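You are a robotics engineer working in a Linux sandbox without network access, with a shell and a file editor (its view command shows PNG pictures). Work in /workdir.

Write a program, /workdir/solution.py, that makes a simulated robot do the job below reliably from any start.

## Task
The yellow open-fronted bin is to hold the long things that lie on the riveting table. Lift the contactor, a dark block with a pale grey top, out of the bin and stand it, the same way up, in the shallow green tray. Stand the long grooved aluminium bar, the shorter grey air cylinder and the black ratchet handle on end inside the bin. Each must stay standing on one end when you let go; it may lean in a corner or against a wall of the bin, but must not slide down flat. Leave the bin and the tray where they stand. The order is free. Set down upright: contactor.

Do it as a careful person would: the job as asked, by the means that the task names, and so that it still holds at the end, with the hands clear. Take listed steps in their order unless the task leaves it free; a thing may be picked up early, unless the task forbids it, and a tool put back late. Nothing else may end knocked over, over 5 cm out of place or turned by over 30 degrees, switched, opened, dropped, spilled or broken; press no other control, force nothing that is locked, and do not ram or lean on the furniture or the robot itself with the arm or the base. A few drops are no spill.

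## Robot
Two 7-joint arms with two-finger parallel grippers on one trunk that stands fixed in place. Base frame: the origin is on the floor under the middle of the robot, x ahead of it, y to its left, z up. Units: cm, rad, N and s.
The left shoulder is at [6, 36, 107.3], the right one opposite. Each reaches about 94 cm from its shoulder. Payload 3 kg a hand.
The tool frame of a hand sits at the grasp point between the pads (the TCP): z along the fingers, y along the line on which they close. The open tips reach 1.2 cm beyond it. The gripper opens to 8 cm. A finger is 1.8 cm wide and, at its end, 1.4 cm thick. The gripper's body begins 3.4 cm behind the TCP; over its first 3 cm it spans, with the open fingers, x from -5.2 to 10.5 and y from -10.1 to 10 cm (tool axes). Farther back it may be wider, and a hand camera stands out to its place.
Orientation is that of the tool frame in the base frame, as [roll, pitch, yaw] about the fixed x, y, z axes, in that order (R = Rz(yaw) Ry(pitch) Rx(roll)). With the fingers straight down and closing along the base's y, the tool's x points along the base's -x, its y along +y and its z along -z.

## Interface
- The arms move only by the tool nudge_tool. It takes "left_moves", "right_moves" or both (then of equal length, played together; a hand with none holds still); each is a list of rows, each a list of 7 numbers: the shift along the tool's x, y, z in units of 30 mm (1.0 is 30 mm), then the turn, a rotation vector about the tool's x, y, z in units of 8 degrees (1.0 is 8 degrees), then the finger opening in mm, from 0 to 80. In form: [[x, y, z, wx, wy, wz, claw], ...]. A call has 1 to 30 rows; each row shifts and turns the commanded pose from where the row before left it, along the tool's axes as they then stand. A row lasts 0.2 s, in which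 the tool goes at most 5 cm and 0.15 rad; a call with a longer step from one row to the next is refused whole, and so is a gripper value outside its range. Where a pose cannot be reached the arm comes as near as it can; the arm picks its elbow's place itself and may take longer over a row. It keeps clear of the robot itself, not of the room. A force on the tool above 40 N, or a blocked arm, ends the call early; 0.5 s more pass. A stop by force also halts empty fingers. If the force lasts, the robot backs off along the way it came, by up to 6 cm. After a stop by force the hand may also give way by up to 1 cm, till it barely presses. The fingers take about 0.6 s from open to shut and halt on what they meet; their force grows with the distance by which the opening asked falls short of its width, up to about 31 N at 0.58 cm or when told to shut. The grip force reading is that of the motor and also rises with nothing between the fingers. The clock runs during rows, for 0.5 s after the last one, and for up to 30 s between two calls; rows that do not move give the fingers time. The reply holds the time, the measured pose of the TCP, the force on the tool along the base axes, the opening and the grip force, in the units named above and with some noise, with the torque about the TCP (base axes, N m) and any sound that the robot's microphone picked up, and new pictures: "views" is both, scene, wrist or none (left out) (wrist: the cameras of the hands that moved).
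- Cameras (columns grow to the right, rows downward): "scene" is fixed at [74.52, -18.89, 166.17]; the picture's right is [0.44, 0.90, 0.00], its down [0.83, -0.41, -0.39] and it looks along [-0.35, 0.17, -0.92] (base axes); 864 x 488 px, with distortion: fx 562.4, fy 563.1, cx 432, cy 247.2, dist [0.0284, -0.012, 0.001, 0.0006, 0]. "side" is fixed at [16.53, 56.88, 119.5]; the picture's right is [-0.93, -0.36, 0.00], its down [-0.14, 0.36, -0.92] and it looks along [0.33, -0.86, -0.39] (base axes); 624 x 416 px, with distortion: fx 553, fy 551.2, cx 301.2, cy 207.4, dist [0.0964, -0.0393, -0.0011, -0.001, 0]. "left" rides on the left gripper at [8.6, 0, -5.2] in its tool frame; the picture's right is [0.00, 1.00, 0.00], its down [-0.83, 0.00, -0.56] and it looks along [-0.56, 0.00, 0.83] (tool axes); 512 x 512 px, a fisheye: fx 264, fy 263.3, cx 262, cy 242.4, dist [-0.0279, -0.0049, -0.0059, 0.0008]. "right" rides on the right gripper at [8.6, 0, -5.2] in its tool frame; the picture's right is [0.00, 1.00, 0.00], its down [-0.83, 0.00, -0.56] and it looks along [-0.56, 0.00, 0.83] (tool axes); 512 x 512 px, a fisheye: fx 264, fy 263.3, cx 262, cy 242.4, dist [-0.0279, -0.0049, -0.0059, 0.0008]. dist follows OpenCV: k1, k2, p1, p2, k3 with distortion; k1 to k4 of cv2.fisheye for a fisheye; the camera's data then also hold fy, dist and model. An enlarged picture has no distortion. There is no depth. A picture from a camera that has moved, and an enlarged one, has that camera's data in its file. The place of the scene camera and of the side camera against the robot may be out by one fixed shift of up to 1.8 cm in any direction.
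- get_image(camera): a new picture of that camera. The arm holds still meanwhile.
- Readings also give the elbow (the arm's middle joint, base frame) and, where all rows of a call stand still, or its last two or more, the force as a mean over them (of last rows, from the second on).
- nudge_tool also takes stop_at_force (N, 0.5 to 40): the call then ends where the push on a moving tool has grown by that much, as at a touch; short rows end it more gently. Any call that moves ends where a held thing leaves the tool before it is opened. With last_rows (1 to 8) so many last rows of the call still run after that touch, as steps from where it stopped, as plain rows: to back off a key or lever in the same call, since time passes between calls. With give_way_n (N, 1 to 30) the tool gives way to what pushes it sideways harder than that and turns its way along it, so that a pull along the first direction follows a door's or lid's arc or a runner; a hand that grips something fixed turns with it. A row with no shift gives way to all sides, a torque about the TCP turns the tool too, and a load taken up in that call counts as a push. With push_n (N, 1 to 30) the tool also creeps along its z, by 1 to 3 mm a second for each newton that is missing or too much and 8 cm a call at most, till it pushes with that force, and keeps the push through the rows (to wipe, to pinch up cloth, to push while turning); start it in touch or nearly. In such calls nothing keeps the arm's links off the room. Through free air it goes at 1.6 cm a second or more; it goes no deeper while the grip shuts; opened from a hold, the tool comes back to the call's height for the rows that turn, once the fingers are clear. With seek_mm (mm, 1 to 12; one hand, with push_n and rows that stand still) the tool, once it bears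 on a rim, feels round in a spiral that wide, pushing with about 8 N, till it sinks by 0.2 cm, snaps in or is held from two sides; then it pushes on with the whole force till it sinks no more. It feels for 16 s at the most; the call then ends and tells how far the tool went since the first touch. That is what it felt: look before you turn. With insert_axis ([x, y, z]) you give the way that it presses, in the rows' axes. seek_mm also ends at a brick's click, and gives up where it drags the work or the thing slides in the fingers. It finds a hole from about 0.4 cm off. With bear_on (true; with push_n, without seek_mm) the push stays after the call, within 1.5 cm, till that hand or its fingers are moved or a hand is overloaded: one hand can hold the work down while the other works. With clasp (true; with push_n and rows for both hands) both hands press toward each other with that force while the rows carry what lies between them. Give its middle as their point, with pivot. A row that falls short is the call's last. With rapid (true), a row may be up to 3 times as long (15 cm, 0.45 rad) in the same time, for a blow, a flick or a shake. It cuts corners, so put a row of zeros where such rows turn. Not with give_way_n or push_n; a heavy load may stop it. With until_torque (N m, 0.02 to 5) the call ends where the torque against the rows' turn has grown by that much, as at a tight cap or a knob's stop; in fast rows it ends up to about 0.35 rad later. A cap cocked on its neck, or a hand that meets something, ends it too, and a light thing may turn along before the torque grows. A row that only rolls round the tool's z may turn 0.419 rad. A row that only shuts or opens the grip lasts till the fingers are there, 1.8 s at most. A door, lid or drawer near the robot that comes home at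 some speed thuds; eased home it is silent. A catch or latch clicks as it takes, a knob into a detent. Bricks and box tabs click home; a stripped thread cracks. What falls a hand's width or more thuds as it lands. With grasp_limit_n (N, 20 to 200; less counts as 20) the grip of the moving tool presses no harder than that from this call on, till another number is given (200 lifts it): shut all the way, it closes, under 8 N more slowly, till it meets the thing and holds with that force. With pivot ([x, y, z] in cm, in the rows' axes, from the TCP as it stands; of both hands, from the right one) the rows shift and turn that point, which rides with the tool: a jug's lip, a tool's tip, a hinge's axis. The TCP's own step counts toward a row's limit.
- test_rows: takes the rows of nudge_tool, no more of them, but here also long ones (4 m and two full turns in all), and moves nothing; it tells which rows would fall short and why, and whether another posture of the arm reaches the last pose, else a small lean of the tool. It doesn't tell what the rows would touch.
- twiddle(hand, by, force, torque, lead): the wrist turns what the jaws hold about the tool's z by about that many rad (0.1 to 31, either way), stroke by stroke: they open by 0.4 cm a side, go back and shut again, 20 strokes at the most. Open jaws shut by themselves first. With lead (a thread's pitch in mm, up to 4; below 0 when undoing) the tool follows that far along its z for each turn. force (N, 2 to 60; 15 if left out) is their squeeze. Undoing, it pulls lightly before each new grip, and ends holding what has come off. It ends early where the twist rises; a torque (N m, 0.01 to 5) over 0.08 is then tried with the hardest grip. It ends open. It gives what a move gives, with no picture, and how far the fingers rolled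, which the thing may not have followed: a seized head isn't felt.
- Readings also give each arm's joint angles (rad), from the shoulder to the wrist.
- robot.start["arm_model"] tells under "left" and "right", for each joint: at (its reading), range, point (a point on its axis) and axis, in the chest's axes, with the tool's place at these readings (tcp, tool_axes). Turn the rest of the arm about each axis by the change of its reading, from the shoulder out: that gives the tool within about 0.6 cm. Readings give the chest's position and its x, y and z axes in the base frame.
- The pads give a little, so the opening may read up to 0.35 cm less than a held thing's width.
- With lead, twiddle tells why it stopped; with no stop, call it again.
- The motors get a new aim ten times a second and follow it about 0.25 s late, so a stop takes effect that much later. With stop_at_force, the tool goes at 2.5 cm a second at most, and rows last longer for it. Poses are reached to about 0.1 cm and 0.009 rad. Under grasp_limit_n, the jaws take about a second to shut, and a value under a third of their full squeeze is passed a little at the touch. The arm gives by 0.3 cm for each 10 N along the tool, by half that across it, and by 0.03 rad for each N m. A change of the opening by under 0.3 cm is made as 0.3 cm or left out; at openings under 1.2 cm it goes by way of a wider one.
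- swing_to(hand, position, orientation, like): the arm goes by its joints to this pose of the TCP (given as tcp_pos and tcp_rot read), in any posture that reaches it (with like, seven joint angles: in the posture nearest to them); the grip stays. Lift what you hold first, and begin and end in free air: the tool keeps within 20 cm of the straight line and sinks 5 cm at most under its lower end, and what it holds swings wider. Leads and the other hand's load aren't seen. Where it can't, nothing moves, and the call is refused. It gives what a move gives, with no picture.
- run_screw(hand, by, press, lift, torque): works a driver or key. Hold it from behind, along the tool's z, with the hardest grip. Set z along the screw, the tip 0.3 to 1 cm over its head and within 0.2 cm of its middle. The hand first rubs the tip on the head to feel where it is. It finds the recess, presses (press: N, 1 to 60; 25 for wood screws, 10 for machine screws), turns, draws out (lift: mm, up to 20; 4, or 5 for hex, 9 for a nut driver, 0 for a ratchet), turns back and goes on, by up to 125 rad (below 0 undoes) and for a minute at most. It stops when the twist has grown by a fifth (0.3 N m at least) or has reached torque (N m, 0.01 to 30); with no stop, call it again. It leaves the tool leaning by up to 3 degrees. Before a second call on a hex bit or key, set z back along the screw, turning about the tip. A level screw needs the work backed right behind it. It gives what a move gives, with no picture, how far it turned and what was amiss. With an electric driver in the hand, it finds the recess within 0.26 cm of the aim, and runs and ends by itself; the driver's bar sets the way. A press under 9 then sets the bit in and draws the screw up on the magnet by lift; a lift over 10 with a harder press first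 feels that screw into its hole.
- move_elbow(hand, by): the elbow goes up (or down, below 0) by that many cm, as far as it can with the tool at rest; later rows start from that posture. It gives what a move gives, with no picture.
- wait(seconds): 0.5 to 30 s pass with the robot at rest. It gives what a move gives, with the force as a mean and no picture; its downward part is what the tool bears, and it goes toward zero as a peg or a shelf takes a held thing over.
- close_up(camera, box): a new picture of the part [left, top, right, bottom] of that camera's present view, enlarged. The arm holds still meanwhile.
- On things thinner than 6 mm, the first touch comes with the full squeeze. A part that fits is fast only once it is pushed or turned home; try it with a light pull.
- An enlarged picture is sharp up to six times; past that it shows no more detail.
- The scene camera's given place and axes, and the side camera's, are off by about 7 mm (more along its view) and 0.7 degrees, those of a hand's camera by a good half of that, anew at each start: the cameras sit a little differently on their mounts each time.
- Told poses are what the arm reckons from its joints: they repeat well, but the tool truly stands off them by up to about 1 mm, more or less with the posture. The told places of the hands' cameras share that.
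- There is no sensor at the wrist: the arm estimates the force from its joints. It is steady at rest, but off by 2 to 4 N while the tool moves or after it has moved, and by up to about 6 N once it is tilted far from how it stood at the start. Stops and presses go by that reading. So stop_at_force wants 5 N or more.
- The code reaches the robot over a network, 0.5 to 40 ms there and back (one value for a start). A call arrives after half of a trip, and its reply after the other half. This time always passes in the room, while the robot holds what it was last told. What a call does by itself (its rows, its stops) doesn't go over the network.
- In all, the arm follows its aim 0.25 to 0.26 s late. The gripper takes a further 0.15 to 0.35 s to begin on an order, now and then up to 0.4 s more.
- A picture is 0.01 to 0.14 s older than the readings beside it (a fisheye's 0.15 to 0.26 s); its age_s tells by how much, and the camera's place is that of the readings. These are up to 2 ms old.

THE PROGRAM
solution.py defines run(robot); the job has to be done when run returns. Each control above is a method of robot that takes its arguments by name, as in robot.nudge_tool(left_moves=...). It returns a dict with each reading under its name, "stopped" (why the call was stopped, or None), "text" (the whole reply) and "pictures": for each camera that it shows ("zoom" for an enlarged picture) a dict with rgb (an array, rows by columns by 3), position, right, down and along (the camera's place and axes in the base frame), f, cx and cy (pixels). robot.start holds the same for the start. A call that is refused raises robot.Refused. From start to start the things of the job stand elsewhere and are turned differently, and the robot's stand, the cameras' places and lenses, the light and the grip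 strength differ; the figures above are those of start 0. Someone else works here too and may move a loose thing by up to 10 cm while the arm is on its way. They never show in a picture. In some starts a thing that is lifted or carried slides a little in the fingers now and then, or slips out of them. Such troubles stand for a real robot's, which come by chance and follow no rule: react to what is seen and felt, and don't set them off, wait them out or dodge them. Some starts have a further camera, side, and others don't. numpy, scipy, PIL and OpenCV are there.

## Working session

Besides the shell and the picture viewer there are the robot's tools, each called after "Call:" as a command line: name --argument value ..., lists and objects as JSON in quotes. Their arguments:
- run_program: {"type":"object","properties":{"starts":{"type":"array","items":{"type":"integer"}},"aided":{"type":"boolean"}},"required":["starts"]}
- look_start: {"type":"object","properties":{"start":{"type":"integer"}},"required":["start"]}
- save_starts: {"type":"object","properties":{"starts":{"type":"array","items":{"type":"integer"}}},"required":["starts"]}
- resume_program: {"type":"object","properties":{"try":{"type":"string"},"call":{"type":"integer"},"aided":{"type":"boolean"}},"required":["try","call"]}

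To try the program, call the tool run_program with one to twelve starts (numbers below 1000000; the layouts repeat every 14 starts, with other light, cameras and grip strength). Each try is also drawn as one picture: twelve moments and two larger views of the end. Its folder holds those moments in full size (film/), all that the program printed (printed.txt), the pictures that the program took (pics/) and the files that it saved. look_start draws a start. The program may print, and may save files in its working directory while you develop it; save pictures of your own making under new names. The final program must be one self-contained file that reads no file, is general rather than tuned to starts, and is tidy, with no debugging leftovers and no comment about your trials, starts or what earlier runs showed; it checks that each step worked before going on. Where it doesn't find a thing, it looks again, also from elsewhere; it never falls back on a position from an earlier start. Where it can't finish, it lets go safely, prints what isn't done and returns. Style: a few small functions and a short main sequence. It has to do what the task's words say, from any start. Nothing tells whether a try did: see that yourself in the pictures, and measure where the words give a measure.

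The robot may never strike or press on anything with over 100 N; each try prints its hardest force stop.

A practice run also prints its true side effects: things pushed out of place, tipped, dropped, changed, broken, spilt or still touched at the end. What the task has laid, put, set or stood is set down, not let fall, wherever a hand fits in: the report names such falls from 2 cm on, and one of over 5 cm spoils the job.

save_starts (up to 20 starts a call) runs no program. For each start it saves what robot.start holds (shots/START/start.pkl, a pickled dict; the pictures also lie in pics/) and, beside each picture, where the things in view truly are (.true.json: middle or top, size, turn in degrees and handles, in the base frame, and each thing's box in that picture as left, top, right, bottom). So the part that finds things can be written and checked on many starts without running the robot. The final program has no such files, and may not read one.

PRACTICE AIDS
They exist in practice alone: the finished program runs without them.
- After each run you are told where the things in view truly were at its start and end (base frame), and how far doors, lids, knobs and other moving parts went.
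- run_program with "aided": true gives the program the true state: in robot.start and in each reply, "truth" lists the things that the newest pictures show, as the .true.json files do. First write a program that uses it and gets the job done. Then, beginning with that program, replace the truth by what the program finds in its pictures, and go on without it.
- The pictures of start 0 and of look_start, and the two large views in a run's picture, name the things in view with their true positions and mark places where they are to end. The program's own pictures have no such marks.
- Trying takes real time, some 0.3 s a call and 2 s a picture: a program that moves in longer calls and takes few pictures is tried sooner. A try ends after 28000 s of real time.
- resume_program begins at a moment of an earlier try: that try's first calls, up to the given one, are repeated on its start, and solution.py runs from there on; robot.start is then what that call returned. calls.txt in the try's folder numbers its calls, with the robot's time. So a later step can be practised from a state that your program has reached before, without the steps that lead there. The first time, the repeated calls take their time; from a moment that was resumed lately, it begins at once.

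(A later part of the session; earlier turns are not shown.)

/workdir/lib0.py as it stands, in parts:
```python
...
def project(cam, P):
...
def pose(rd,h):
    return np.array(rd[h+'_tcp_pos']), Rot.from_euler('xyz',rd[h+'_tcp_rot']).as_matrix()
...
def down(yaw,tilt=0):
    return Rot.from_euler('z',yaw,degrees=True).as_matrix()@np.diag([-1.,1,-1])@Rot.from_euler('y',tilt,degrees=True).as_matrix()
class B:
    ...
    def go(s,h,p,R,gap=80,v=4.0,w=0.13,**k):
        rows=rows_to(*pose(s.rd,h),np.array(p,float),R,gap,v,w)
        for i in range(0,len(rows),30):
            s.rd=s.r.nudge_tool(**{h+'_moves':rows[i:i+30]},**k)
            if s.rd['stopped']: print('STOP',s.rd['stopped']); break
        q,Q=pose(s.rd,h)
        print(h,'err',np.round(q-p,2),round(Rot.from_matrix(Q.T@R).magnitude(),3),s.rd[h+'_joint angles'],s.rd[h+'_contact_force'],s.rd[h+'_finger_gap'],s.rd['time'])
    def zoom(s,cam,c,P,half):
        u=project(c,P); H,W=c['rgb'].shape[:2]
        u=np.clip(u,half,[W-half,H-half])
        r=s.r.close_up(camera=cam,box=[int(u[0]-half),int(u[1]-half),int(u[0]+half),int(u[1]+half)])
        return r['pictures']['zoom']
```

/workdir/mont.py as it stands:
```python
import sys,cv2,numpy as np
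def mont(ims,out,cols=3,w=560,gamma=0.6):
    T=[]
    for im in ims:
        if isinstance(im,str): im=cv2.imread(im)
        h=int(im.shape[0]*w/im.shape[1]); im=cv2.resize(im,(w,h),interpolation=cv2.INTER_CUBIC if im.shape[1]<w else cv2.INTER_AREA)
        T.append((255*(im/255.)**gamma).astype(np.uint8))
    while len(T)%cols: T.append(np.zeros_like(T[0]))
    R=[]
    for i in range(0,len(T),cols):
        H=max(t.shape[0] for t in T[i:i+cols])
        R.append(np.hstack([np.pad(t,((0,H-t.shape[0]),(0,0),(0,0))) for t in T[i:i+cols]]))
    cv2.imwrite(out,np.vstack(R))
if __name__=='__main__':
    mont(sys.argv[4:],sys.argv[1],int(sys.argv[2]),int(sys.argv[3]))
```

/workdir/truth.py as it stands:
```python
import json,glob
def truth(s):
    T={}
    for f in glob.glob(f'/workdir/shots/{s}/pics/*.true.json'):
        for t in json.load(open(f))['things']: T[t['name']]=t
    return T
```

View /workdir/v/a.png

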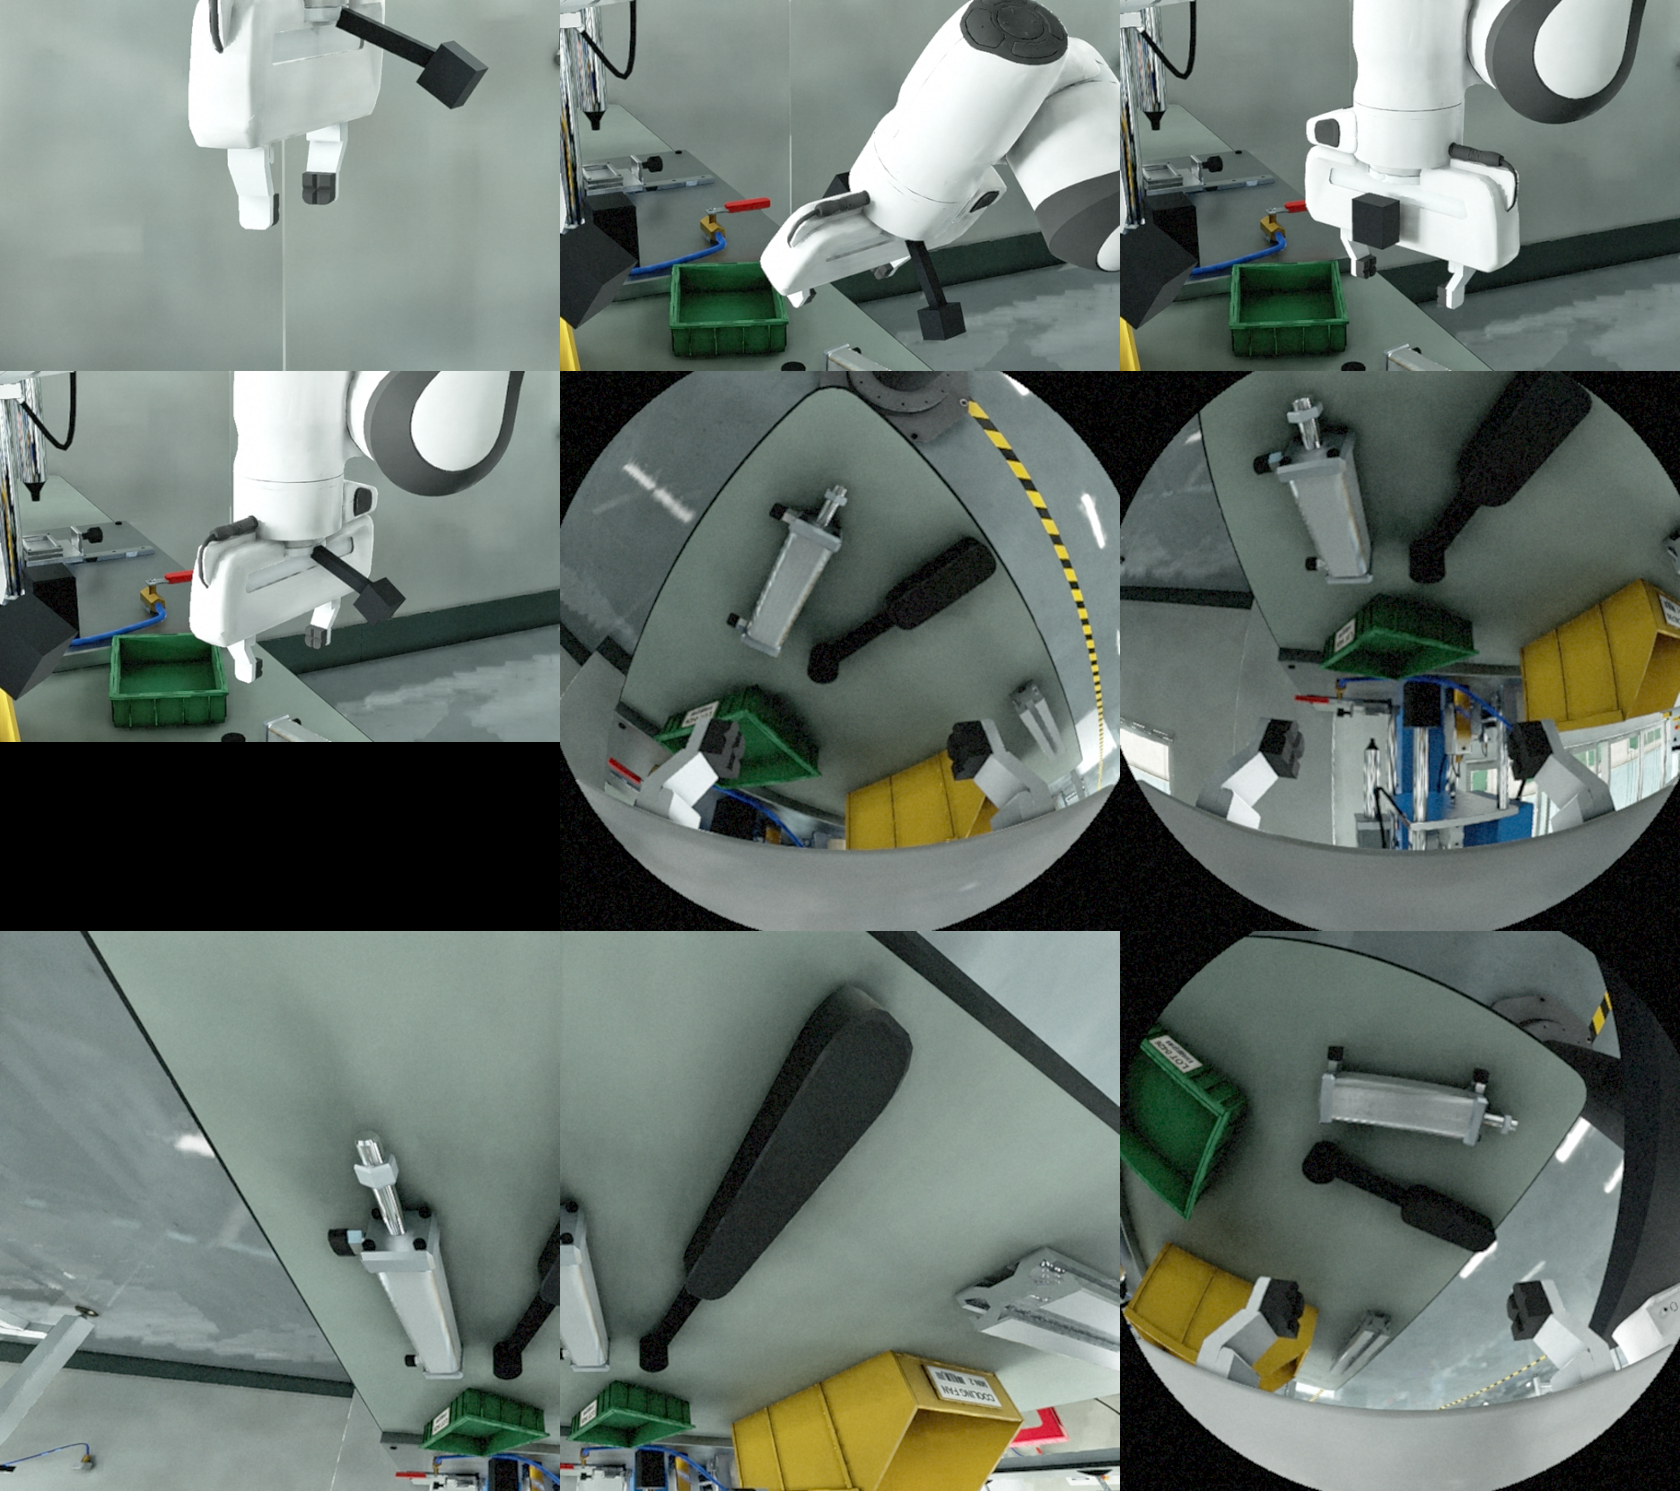

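View /workdir/runs/002_start0/film.png

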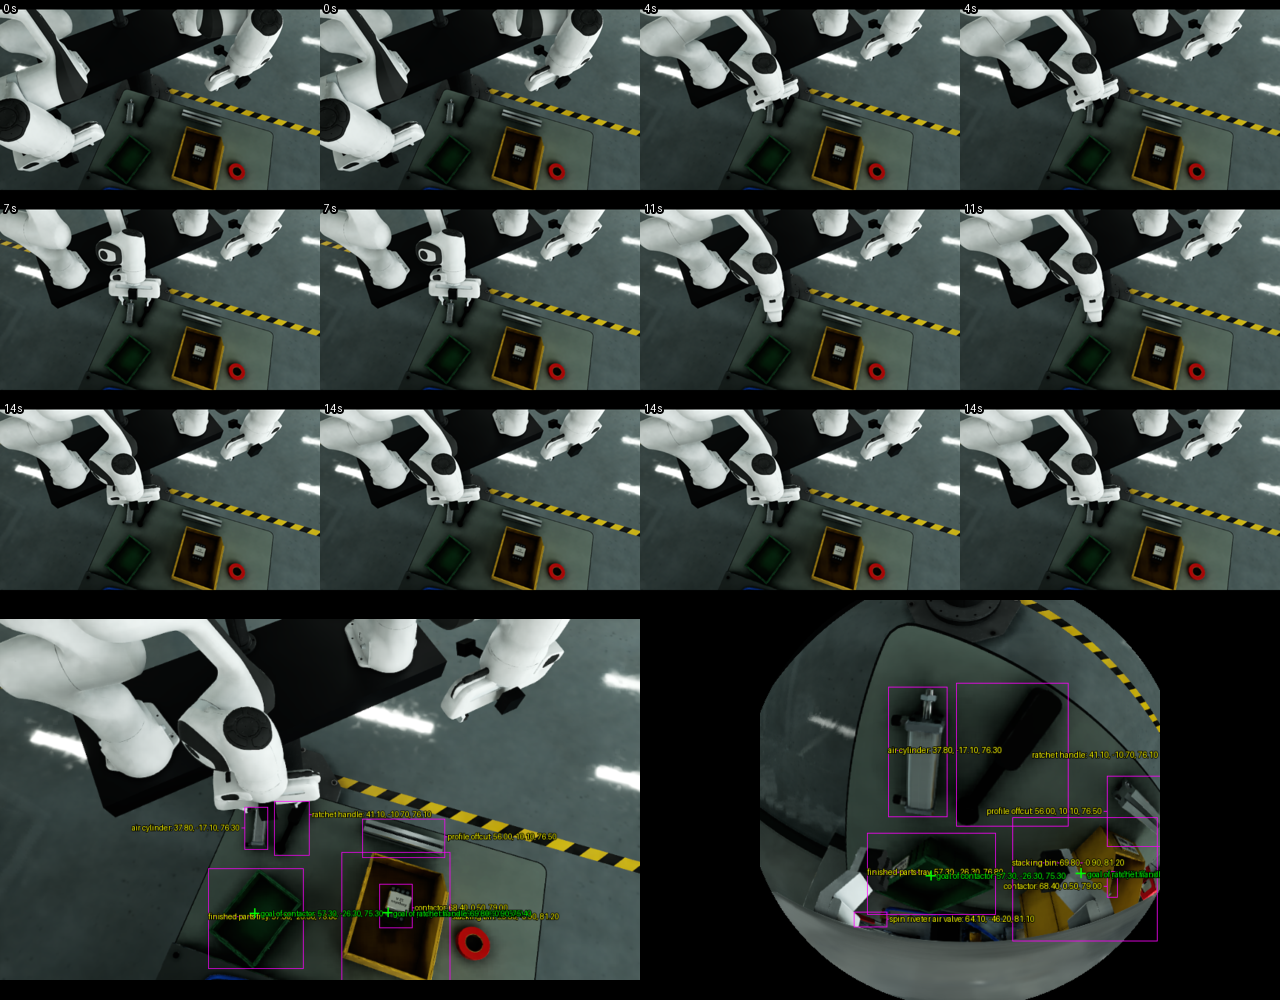

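```bash
cd /workdir; cat lib0.py > solution.py; cat >> solution.py <<'E'
def run(robot):
    b=B(robot)
    T={t['name']:t for t in robot.start['truth']}
    pics=robot.start['pictures']
    out=[]
    b.go('left',[25,55,95],down(30))
    P=np.array([45,-12,92.])
    los=P+[0,0,4]-pics['side']['position']; los/=np.linalg.norm(los)
    h=np.cross([0,0,1],los); h/=np.linalg.norm(h)   # left as seen from the camera
    z=np.cross(h,los); z*=-np.sign(z[2])
    for name,x in (('front',-los),('side',-h),('back',los)):
        R=np.array([x,np.cross(z,x),z]).T
        b.go('right',P,R)
        c=b.zoom('side',pics['side'],P-z*7,95)
        out.append((name,pose(b.rd,'right'),c))
    b.go('right',P,R,gap=0)
    b.rd=robot.wait(seconds=1)
    c=b.zoom('side',pics['side'],P-z*7,95)
    out.append(('shut',pose(b.rd,'right'),c))
    pickle.dump(out,open('hand.pkl','wb'))
E
```

```text
(no output)
```

Call:
run_program --starts '[0]' --aided true

```text
start 0: the program ran to its end; ended at 15 s after 10 calls; force stops 0; side effects: none; picture: runs/003_start0/film.png
truly, at the start (base frame, cm): contactor middle [68.4, 0.5, 79.0], turned -135.0 degrees; done tray top [57.3, -26.3, 75.3], turned -63.0 degrees; air cylinder middle [37.8, -17.1, 76.3], turned 151.0 degrees; bin top [69.8, -0.9, 75.4], turned -135.0 degrees; profile offcut middle [56.0, 10.1, 76.5], turned -135.0 degrees; ratchet handle middle [41.1, -10.7, 76.1], turned -49.0 degrees; spin riveter air valve middle [64.1, -46.2, 81.1], turned to 0.0 degrees (shut 0.0, open 90.0); finished parts tray middle [57.3, -26.3, 76.8], turned -63.0 degrees; stacking bin middle [69.8, -0.9, 81.2], turned -135.0 degrees; insulating tape middle [81.8, 11.1, 75.9], turned -135.0 degrees; spin riveter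 peening head middle [89.8, -53.0, 98.9], slid to 0.0 (shut 0.0, open 6.0)
truly, at the end (base frame, cm): contactor middle [68.4, 0.5, 79.0], turned -135.0 degrees; done tray top [57.3, -26.3, 75.3], turned -63.0 degrees; air cylinder middle [37.8, -17.1, 76.3], turned 151.0 degrees; bin top [69.8, -0.9, 75.4], turned -135.0 degrees; profile offcut middle [56.0, 10.1, 76.5], turned -135.0 degrees; ratchet handle middle [41.1, -10.7, 76.1], turned -49.0 degrees; finished parts tray middle [57.3, -26.3, 76.8], turned -63.0 degrees; stacking bin middle [69.8, -0.9, 81.2], turned -135.0 degrees; spin riveter air valve middle [64.1, -46.2, 81.1], turned to 0.0 degrees (shut 0.0, open 90.0)
truly, parts that move: spin riveter air valve turns from 0 (shut) to 90 (open) degrees: 0 at the start, 0 to 0 on the way, 0 at the end; spin riveter peening head slides from 0 (shut) to 60 (open) mm: 0 at the start, 0 to 0 on the way, 0 at the end
left err [-0.01 -0.08 -0.01] 0.005 [-0.155, -0.953, -0.808, 3.032, -0.757, 1.028, 0.272] [0.7, 0.6, 0.1] 8.01 3.5
right err [0.01 0.02 0.01] 0.009 [0.178, -0.009, 0.314, 2.525, 0.51, 0.663, 1.265] [1.9, -0.5, 1.4] 8.01 6.0
right err [ 0.02 -0.03  0.02] 0.011 [0.19, -0.012, 0.3, 2.532, 0.525, 0.651, -0.333] [0.6, 0.2, -0.3] 8.01 9.1
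right err [ 0.03 -0.02  0.01] 0.003 [0.201, -0.009, 0.288, 2.527, 0.518, 0.66, -1.895] [1.3, 0.9, 0.6] 8.01 12.3
right err [-0.06  0.01  0.  ] 0.006 [0.202, -0.009, 0.29, 2.527, 0.51, 0.663, -1.881] [0.6, 0.2, -0.1] 0.0 13.7
```

```bash
cd /workdir; cat > g.py <<'E'
from lib0 import *
import glob
out=pickle.load(open(glob.glob('runs/003_start0/**/hand.pkl',recursive=True)[0],'rb'))
ims=[]
for name,(p,R),c in out[:3]:
    a=np.arange(-12,12,1/24.); zz=np.arange(-19,4,1/24.)
    A,Z=np.meshgrid(a,zz)
    ax=0 if name=='side' else 1
    P=p+A[...,None]*R[:,ax]+Z[...,None]*R[:,2]
    u=project(c,P).astype(np.float32)
    im=cv2.remap(c['rgb'][:,:,::-1].copy(),u[...,0],u[...,1],cv2.INTER_LINEAR)
    ov=im.copy()
    for k in range(-12,13):
        cv2.line(ov,((k+12)*24,0),((k+12)*24,1000),(0,0,255) if k%5==0 else (255,100,0),1)
    for k in range(-19,5):
        cv2.line(ov,(0,(k+19)*24),(1000,(k+19)*24),(0,0,255) if k%5==0 else (255,100,0),1)
    ims.append(cv2.addWeighted(im,.7,ov,.3,0))
cv2.imwrite('v/a.png',np.hstack(ims))
E
python3 g.py
```

```text
(no output)
```

View /workdir/v/a.png

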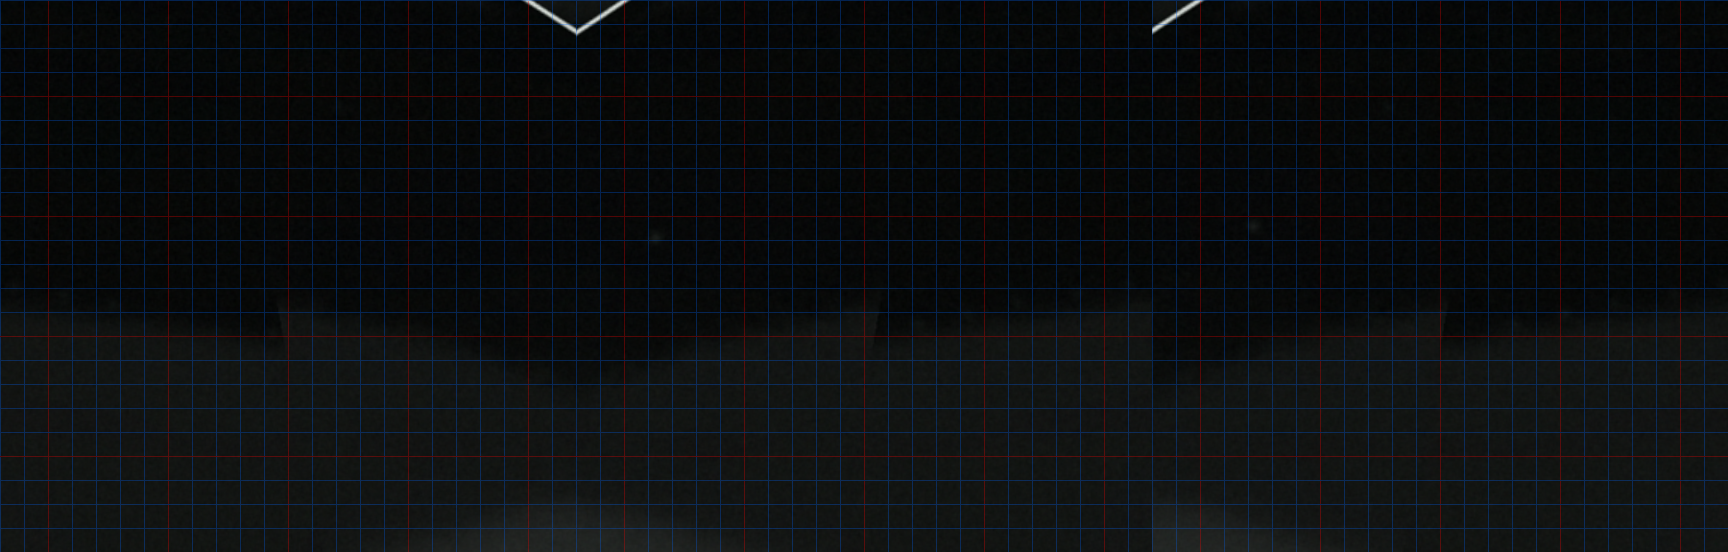

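```bash
cd /workdir; sed -i "s/b.go('left',\[25,55,95\],down(30))/b.go('left',[70,40,105],down(0))/" solution.py
```

```text
(no output)
```

Call:
run_program --starts '[0]' --aided true

```text
start 0: the program ran to its end; ended at 14 s after 10 calls; force stops 0; side effects: none; picture: runs/004_start0/film.png
truly, at the start (base frame, cm): contactor middle [68.4, 0.5, 79.0], turned -135.0 degrees; done tray top [57.3, -26.3, 75.3], turned -63.0 degrees; air cylinder middle [37.8, -17.1, 76.3], turned 151.0 degrees; bin top [69.8, -0.9, 75.4], turned -135.0 degrees; profile offcut middle [56.0, 10.1, 76.5], turned -135.0 degrees; ratchet handle middle [41.1, -10.7, 76.1], turned -49.0 degrees; spin riveter air valve middle [64.1, -46.2, 81.1], turned to 0.0 degrees (shut 0.0, open 90.0); finished parts tray middle [57.3, -26.3, 76.8], turned -63.0 degrees; stacking bin middle [69.8, -0.9, 81.2], turned -135.0 degrees; insulating tape middle [81.8, 11.1, 75.9], turned -135.0 degrees; spin riveter peening head middle [89.8, -53.0, 98.9], slid to 0.0 (shut 0.0, open 6.0)
truly, at the end (base frame, cm): contactor middle [68.4, 0.5, 79.0], turned -135.0 degrees; done tray top [57.3, -26.3, 75.3], turned -63.0 degrees; air cylinder middle [37.8, -17.1, 76.3], turned 151.0 degrees; bin top [69.8, -0.9, 75.4], turned -135.0 degrees; profile offcut middle [56.0, 10.1, 76.5], turned -135.0 degrees; ratchet handle middle [41.1, -10.7, 76.1], turned -49.0 degrees; finished parts tray middle [57.3, -26.3, 76.8], turned -63.0 degrees; stacking bin middle [69.8, -0.9, 81.2], turned -135.0 degrees; spin riveter air valve middle [64.1, -46.2, 81.1], turned to 0.0 degrees (shut 0.0, open 90.0); insulating tape middle [81.8, 11.1, 75.9], turned -135.0 degrees
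truly, parts that move: spin riveter air valve turns from 0 (shut) to 90 (open) degrees: 0 at the start, 0 to 0 on the way, 0 at the end; spin riveter peening head slides from 0 (shut) to 60 (open) mm: 0 at the start, 0 to 0 on the way, 0 at the end
left err [-0.06 -0.02  0.07] 0.003 [0.003, 0.298, -0.075, 1.724, 0.026, 1.121, -0.08] [-0.4, 0.5, 1.1] 8.01 2.2
right err [ 0.01  0.04 -0.07] 0.003 [0.178, -0.009, 0.314, 2.531, 0.52, 0.653, 1.251] [-0.3, 0.2, 0.2] 8.01 4.8
right err [0.03 0.01 0.12] 0.006 [0.19, -0.01, 0.302, 2.525, 0.513, 0.663, -0.319] [0.7, -0.3, 1.5] 8.01 7.9
right err [0.01 0.   0.  ] 0.002 [0.202, -0.009, 0.29, 2.527, 0.513, 0.656, -1.885] [0.5, 0.2, 0.4] 8.01 11.1
right err [0.02 0.   0.02] 0.002 [0.202, -0.009, 0.29, 2.529, 0.513, 0.656, -1.885] [0.5, 0.3, 0.3] 0.0 12.5
```

```bash
cd /workdir; sed -i 's/003_start0/004_start0/' g.py; python3 g.py
```

```text
(no output)
```

View /workdir/v/a.png

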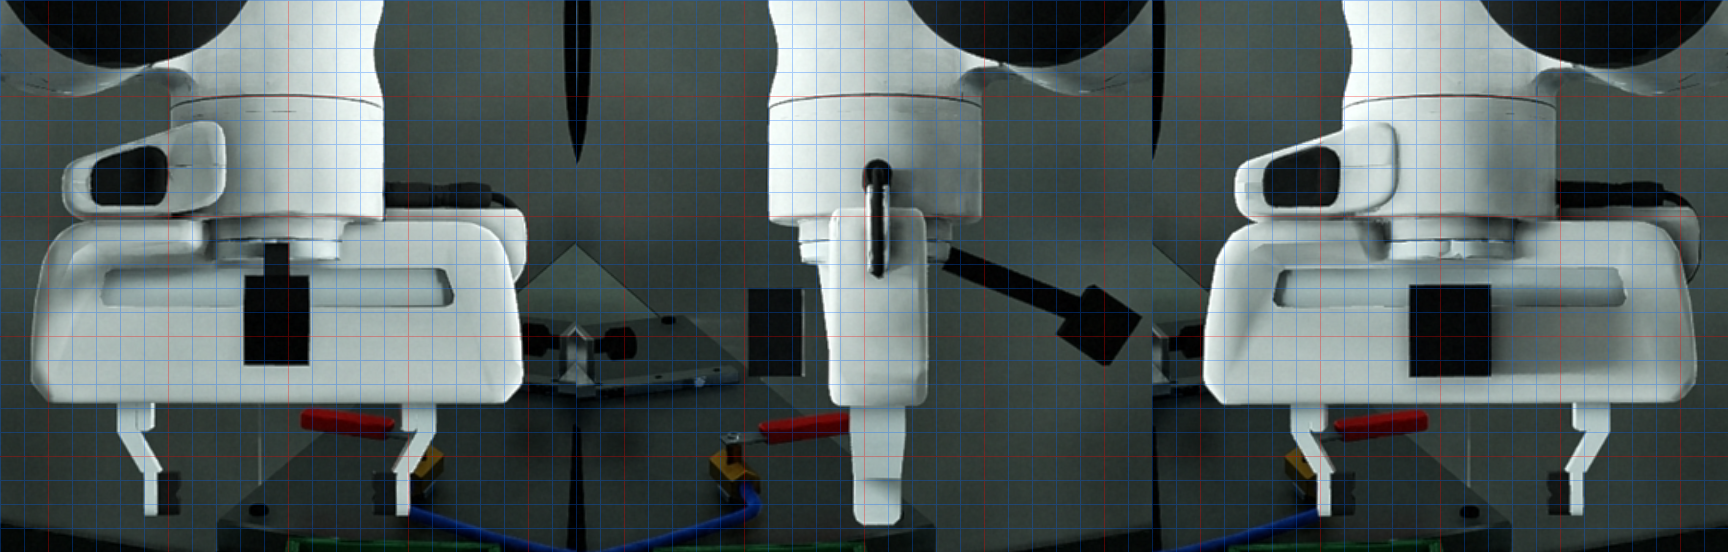

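```bash
cd /workdir; cat > g2.py <<'E'
from lib0 import *
import json
from truth import truth
def load(f):
    c=json.load(open(f+'.json')); c['rgb']=cv2.imread(f+'.png'); return c
def grid(c,o,ex,ey,xr,yr,k,g=0.6):
    X,Y=np.meshgrid(np.arange(*xr,1/k),np.arange(yr[1],yr[0],-1/k))
    u=project(c,np.array(o)+X[...,None]*ex+Y[...,None]*ey).astype(np.float32)
    im=cv2.remap(c['rgb'],u[...,0],u[...,1],cv2.INTER_CUBIC); im=(255*(im/255.)**g).astype(np.uint8); ov=im.copy()
    for i in range(xr[0],xr[1]+1): cv2.line(ov,(int((i-xr[0])*k),0),(int((i-xr[0])*k),3000),(0,0,255) if i%5==0 else (255,100,0),1)
    for i in range(yr[0],yr[1]+1): cv2.line(ov,(0,int((yr[1]-i)*k)),(3000,int((yr[1]-i)*k)),(0,0,255) if i%5==0 else (255,100,0),1)
    return cv2.addWeighted(im,.7,ov,.3,0)
def axes(y): y=np.radians(y); return np.array([np.cos(y),np.sin(y),0]),np.array([-np.sin(y),np.cos(y),0])
if __name__=='__main__':
    T=truth(0); P='runs/002_start0/pics/'
    ims=[]
    for n,f,z in (('air cylinder','001',77.6),('ratchet handle','002',77.2),('profile offcut','003',78)):
        t=T[n]; ims.append(grid(load(P+f+'_zoom'),[*t['centre'][:2],z],*axes(t['yaw']),(-11,11),(-4,4),40,0.5))
    a=np.vstack(ims)
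    t=T['contactor']; b=np.hstack([grid(load(P+'004_zoom'),[*t['centre'][:2],z],*axes(t['yaw']),(-5,5),(-6,6),40) for z in (82.6,80.2)])
    t=T['finished parts tray']; c=grid(load(P+'006_zoom'),[*t['centre'][:2],78.7],*axes(t['yaw']),(-10,10),(-6,6),40)
    cv2.imwrite('v/a.png',np.hstack([a,np.vstack([b,c])]))
E
python3 g2.py
```

```text
(no output)
```

View /workdir/v/a.png

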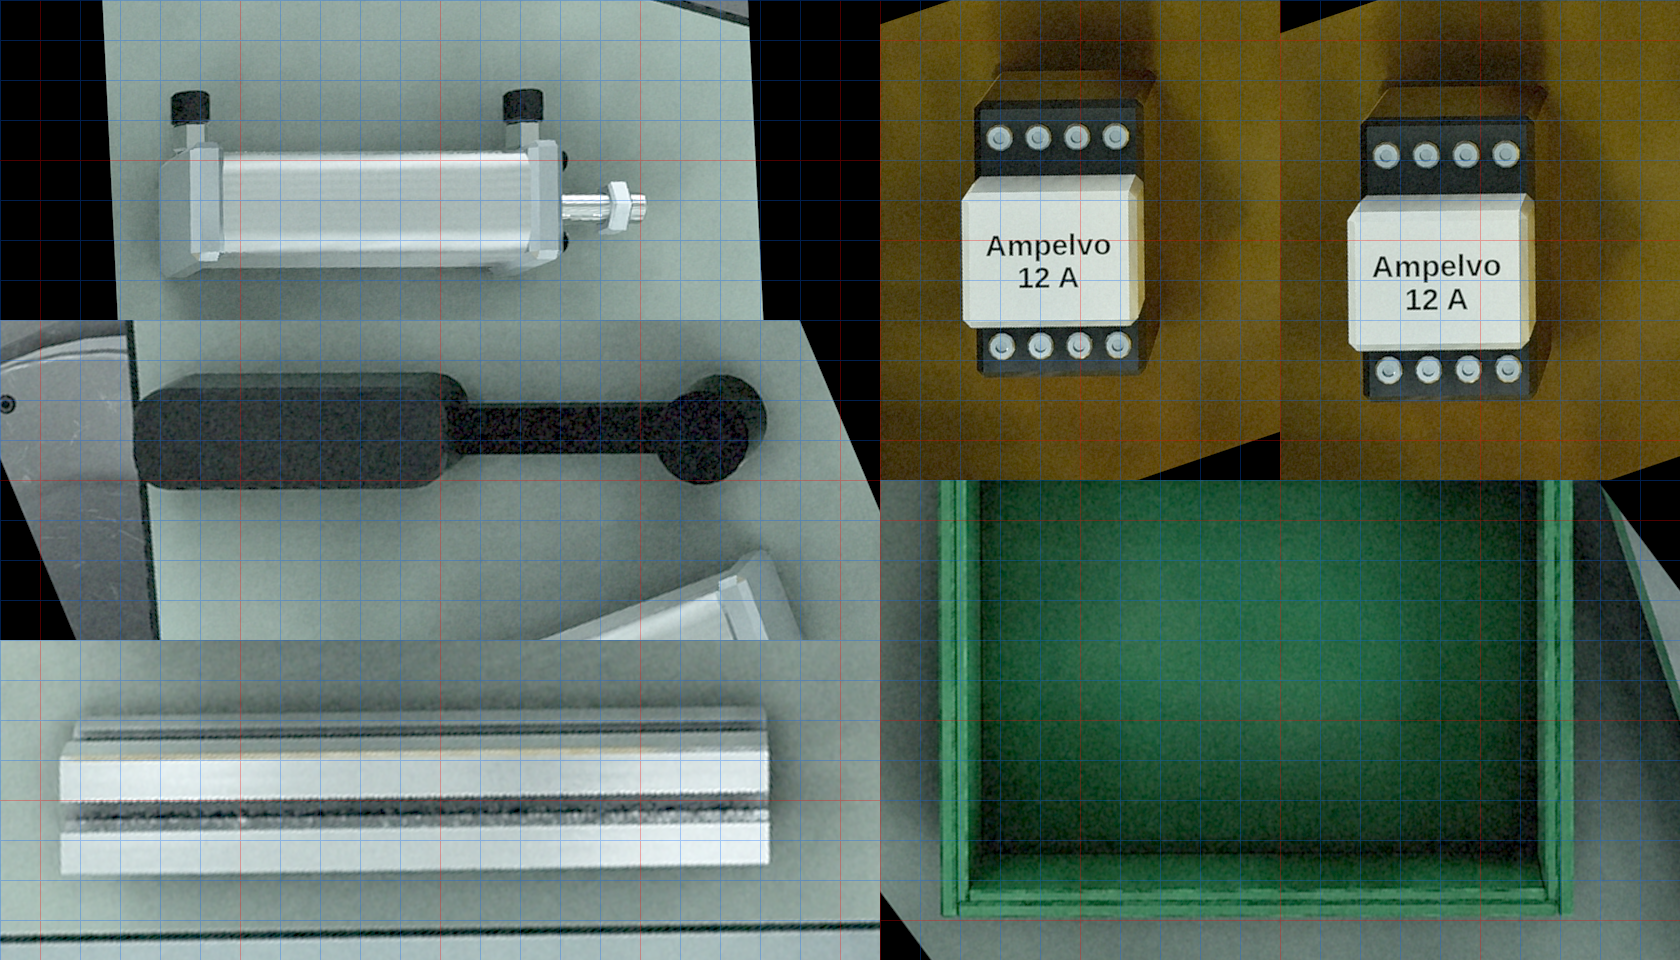

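```bash
cd /workdir; cat lib0.py > solution.py; cat >> solution.py <<'E'
def run(robot):
    b=B(robot)
    T={t['name']:t for t in robot.start['truth']}
    out=[]
    def shot(h,name,P=None,half=110):
        c=robot.get_image(camera=h)['pictures'][h]
        out.append((name,h,pose(b.rd,h),c))
        if P is not None: out.append((name+'z',h,pose(b.rd,h),b.zoom(h,c,P,half)))
    C=np.array(T['stacking bin']['centre'])
    b.go('right',[55,-17,100],down(45,-45)); b.go('right',[55,-17,90],down(45,-45)); shot('right','side',C,150)
    b.go('right',[45,-11,92],down(0,0)); b.go('right',[45,-11,85],down(0,0)); shot('right','ratchet',T['ratchet handle']['centre'],150)
    b.go('right',[45,-35,105],down(0,0))
    b.go('left',[55,14,95],down(-45,-30)); shot('left','front',C,150)
    for yaw in (-45,45,-135):
        b.go('left',[69,0,100],down(yaw,0)); shot('left','top%d'%yaw,C,170)
    pickle.dump(out,open('bin.pkl','wb'))
E
```

```text
(no output)
```

Call:
run_program --starts '[0]' --aided true

```text
start 0: the program ran to its end; ended at 23 s after 21 calls; force stops 0; side effects: none; picture: runs/005_start0/film.png
truly, at the start (base frame, cm): contactor middle [68.4, 0.5, 79.0], turned -135.0 degrees; done tray top [57.3, -26.3, 75.3], turned -63.0 degrees; air cylinder middle [37.8, -17.1, 76.3], turned 151.0 degrees; bin top [69.8, -0.9, 75.4], turned -135.0 degrees; profile offcut middle [56.0, 10.1, 76.5], turned -135.0 degrees; ratchet handle middle [41.1, -10.7, 76.1], turned -49.0 degrees; spin riveter air valve middle [64.1, -46.2, 81.1], turned to 0.0 degrees (shut 0.0, open 90.0); finished parts tray middle [57.3, -26.3, 76.8], turned -63.0 degrees; stacking bin middle [69.8, -0.9, 81.2], turned -135.0 degrees; insulating tape middle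 [81.8, 11.1, 75.9], turned -135.0 degrees; spin riveter peening head middle [89.8, -53.0, 98.9], slid to 0.0 (shut 0.0, open 6.0)
truly, at the end (base frame, cm): contactor middle [68.4, 0.5, 79.0], turned -135.0 degrees; done tray top [57.3, -26.3, 75.3], turned -63.0 degrees; air cylinder middle [37.8, -17.1, 76.3], turned 151.0 degrees; bin top [69.8, -0.9, 75.4], turned -135.0 degrees; profile offcut middle [56.0, 10.1, 76.5], turned -135.0 degrees; ratchet handle middle [41.1, -10.7, 76.1], turned -49.0 degrees; stacking bin middle [69.8, -0.9, 81.2], turned -135.0 degrees; insulating tape middle [81.8, 11.1, 75.9], turned -135.0 degrees; finished parts tray middle [57.3, -26.3, 76.8], turned -63.0 degrees; spin riveter air valve middle [64.1, -46.2, 81.1], turned to 0.0 degrees (shut 0.0, open 90.0)
truly, parts that move: spin riveter air valve turns from 0 (shut) to 90 (open) degrees: 0 at the start, 0 to 0 on the way, 0 at the end; spin riveter peening head slides from 0 (shut) to 60 (open) mm: 0 at the start, 0 to 0 on the way, 0 at the end
right err [ 0.01  0.04 -0.02] 0.008 [0.677, -0.077, -0.232, 2.478, 1.655, 0.22, -1.916] [-1.9, -0.2, 2.3] 8.01 2.4
right err [-0.04 -0.08  0.01] 0.004 [0.646, 0.168, -0.25, 2.41, 2.119, 0.354, -2.395] [-0.5, -1.2, 0.8] 8.01 3.5
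right err [-0.08  0.02  0.  ] 0.008 [0.991, 0.0, -0.419, 2.51, -0.005, 0.639, 0.574] [0.1, -1.4, 1.1] 8.01 6.1
right err [0.   0.   0.04] 0.007 [1.052, 0.199, -0.452, 2.522, 0.208, 0.449, 0.415] [0.1, -1.2, 1.0] 8.01 7.2
right err [-0.05 -0.05 -0.08] 0.005 [0.693, -0.569, -0.634, 2.585, -0.37, 1.063, 0.328] [-0.2, -0.6, -0.7] 8.01 9.3
left err [0.07 0.08 0.  ] 0.006 [0.318, 0.061, 0.18, 2.48, 0.925, 0.164, -1.18] [0.7, 2.6, 1.2] 8.01 11.4
left err [0.03 0.11 0.14] 0.006 [0.567, 0.623, -0.068, 1.347, 0.049, 1.173, -0.293] [0.4, 2.2, -0.4] 8.01 13.9
left err [-0.07 -0.16 -0.04] 0.006 [0.738, 0.644, -0.298, 1.347, 0.194, 1.173, 1.206] [-0.3, 0.8, -0.7] 8.01 17.8
left err [ 0.06  0.07 -0.11] 0.007 [0.375, 0.641, 0.197, 1.337, -0.131, 1.183, -1.772] [0.8, 0.0, 0.8] 8.01 23.4
```

```bash
cd /workdir; cat runs/005_start0/printed.txt; cat > g3.py <<'E'
from g2 import *
from mont import mont
out=pickle.load(open('runs/005_start0/bin.pkl','rb'))
C=np.array([69.8,-0.9,75]); ex,ey=axes(-135)
D={n:dict(c,rgb=c['rgb'][:,:,::-1].copy()) for n,h,p,c in out}
ez=np.array([0,0,1.])
a=grid(D['sidez'],C+7.6*ex,ey,ez,(-13,13),(-1,14),30)
b=grid(D['frontz'],C-11*ey,ex,ez,(-13,13),(-1,14),30)
c=grid(D['top-45z'],C+12.5*ez,ey,-ex,(-13,13),(-10,10),30)
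d=grid(D['top45z'],C+12.5*ez,ey,-ex,(-13,13),(-10,10),30)
cv2.imwrite('v/a.png',np.vstack([np.hstack([a,b]),np.hstack([c,d])]))
mont([D[k]['rgb'] for k in ('side','front','top-45','top45','top-135','ratchetz')],'v/b.png',3,512)
E
python3 g3.py
```

```text
right err [ 0.01  0.04 -0.02] 0.008 [0.677, -0.077, -0.232, 2.478, 1.655, 0.22, -1.916] [-1.9, -0.2, 2.3] 8.01 2.4
right err [-0.04 -0.08  0.01] 0.004 [0.646, 0.168, -0.25, 2.41, 2.119, 0.354, -2.395] [-0.5, -1.2, 0.8] 8.01 3.5
right err [-0.08  0.02  0.  ] 0.008 [0.991, 0.0, -0.419, 2.51, -0.005, 0.639, 0.574] [0.1, -1.4, 1.1] 8.01 6.1
right err [0.   0.   0.04] 0.007 [1.052, 0.199, -0.452, 2.522, 0.208, 0.449, 0.415] [0.1, -1.2, 1.0] 8.01 7.2
right err [-0.05 -0.05 -0.08] 0.005 [0.693, -0.569, -0.634, 2.585, -0.37, 1.063, 0.328] [-0.2, -0.6, -0.7] 8.01 9.3
left err [0.07 0.08 0.  ] 0.006 [0.318, 0.061, 0.18, 2.48, 0.925, 0.164, -1.18] [0.7, 2.6, 1.2] 8.01 11.4
left err [0.03 0.11 0.14] 0.006 [0.567, 0.623, -0.068, 1.347, 0.049, 1.173, -0.293] [0.4, 2.2, -0.4] 8.01 13.9
left err [-0.07 -0.16 -0.04] 0.006 [0.738, 0.644, -0.298, 1.347, 0.194, 1.173, 1.206] [-0.3, 0.8, -0.7] 8.01 17.8
left err [ 0.06  0.07 -0.11] 0.007 [0.375, 0.641, 0.197, 1.337, -0.131, 1.183, -1.772] [0.8, 0.0, 0.8] 8.01 23.4
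```

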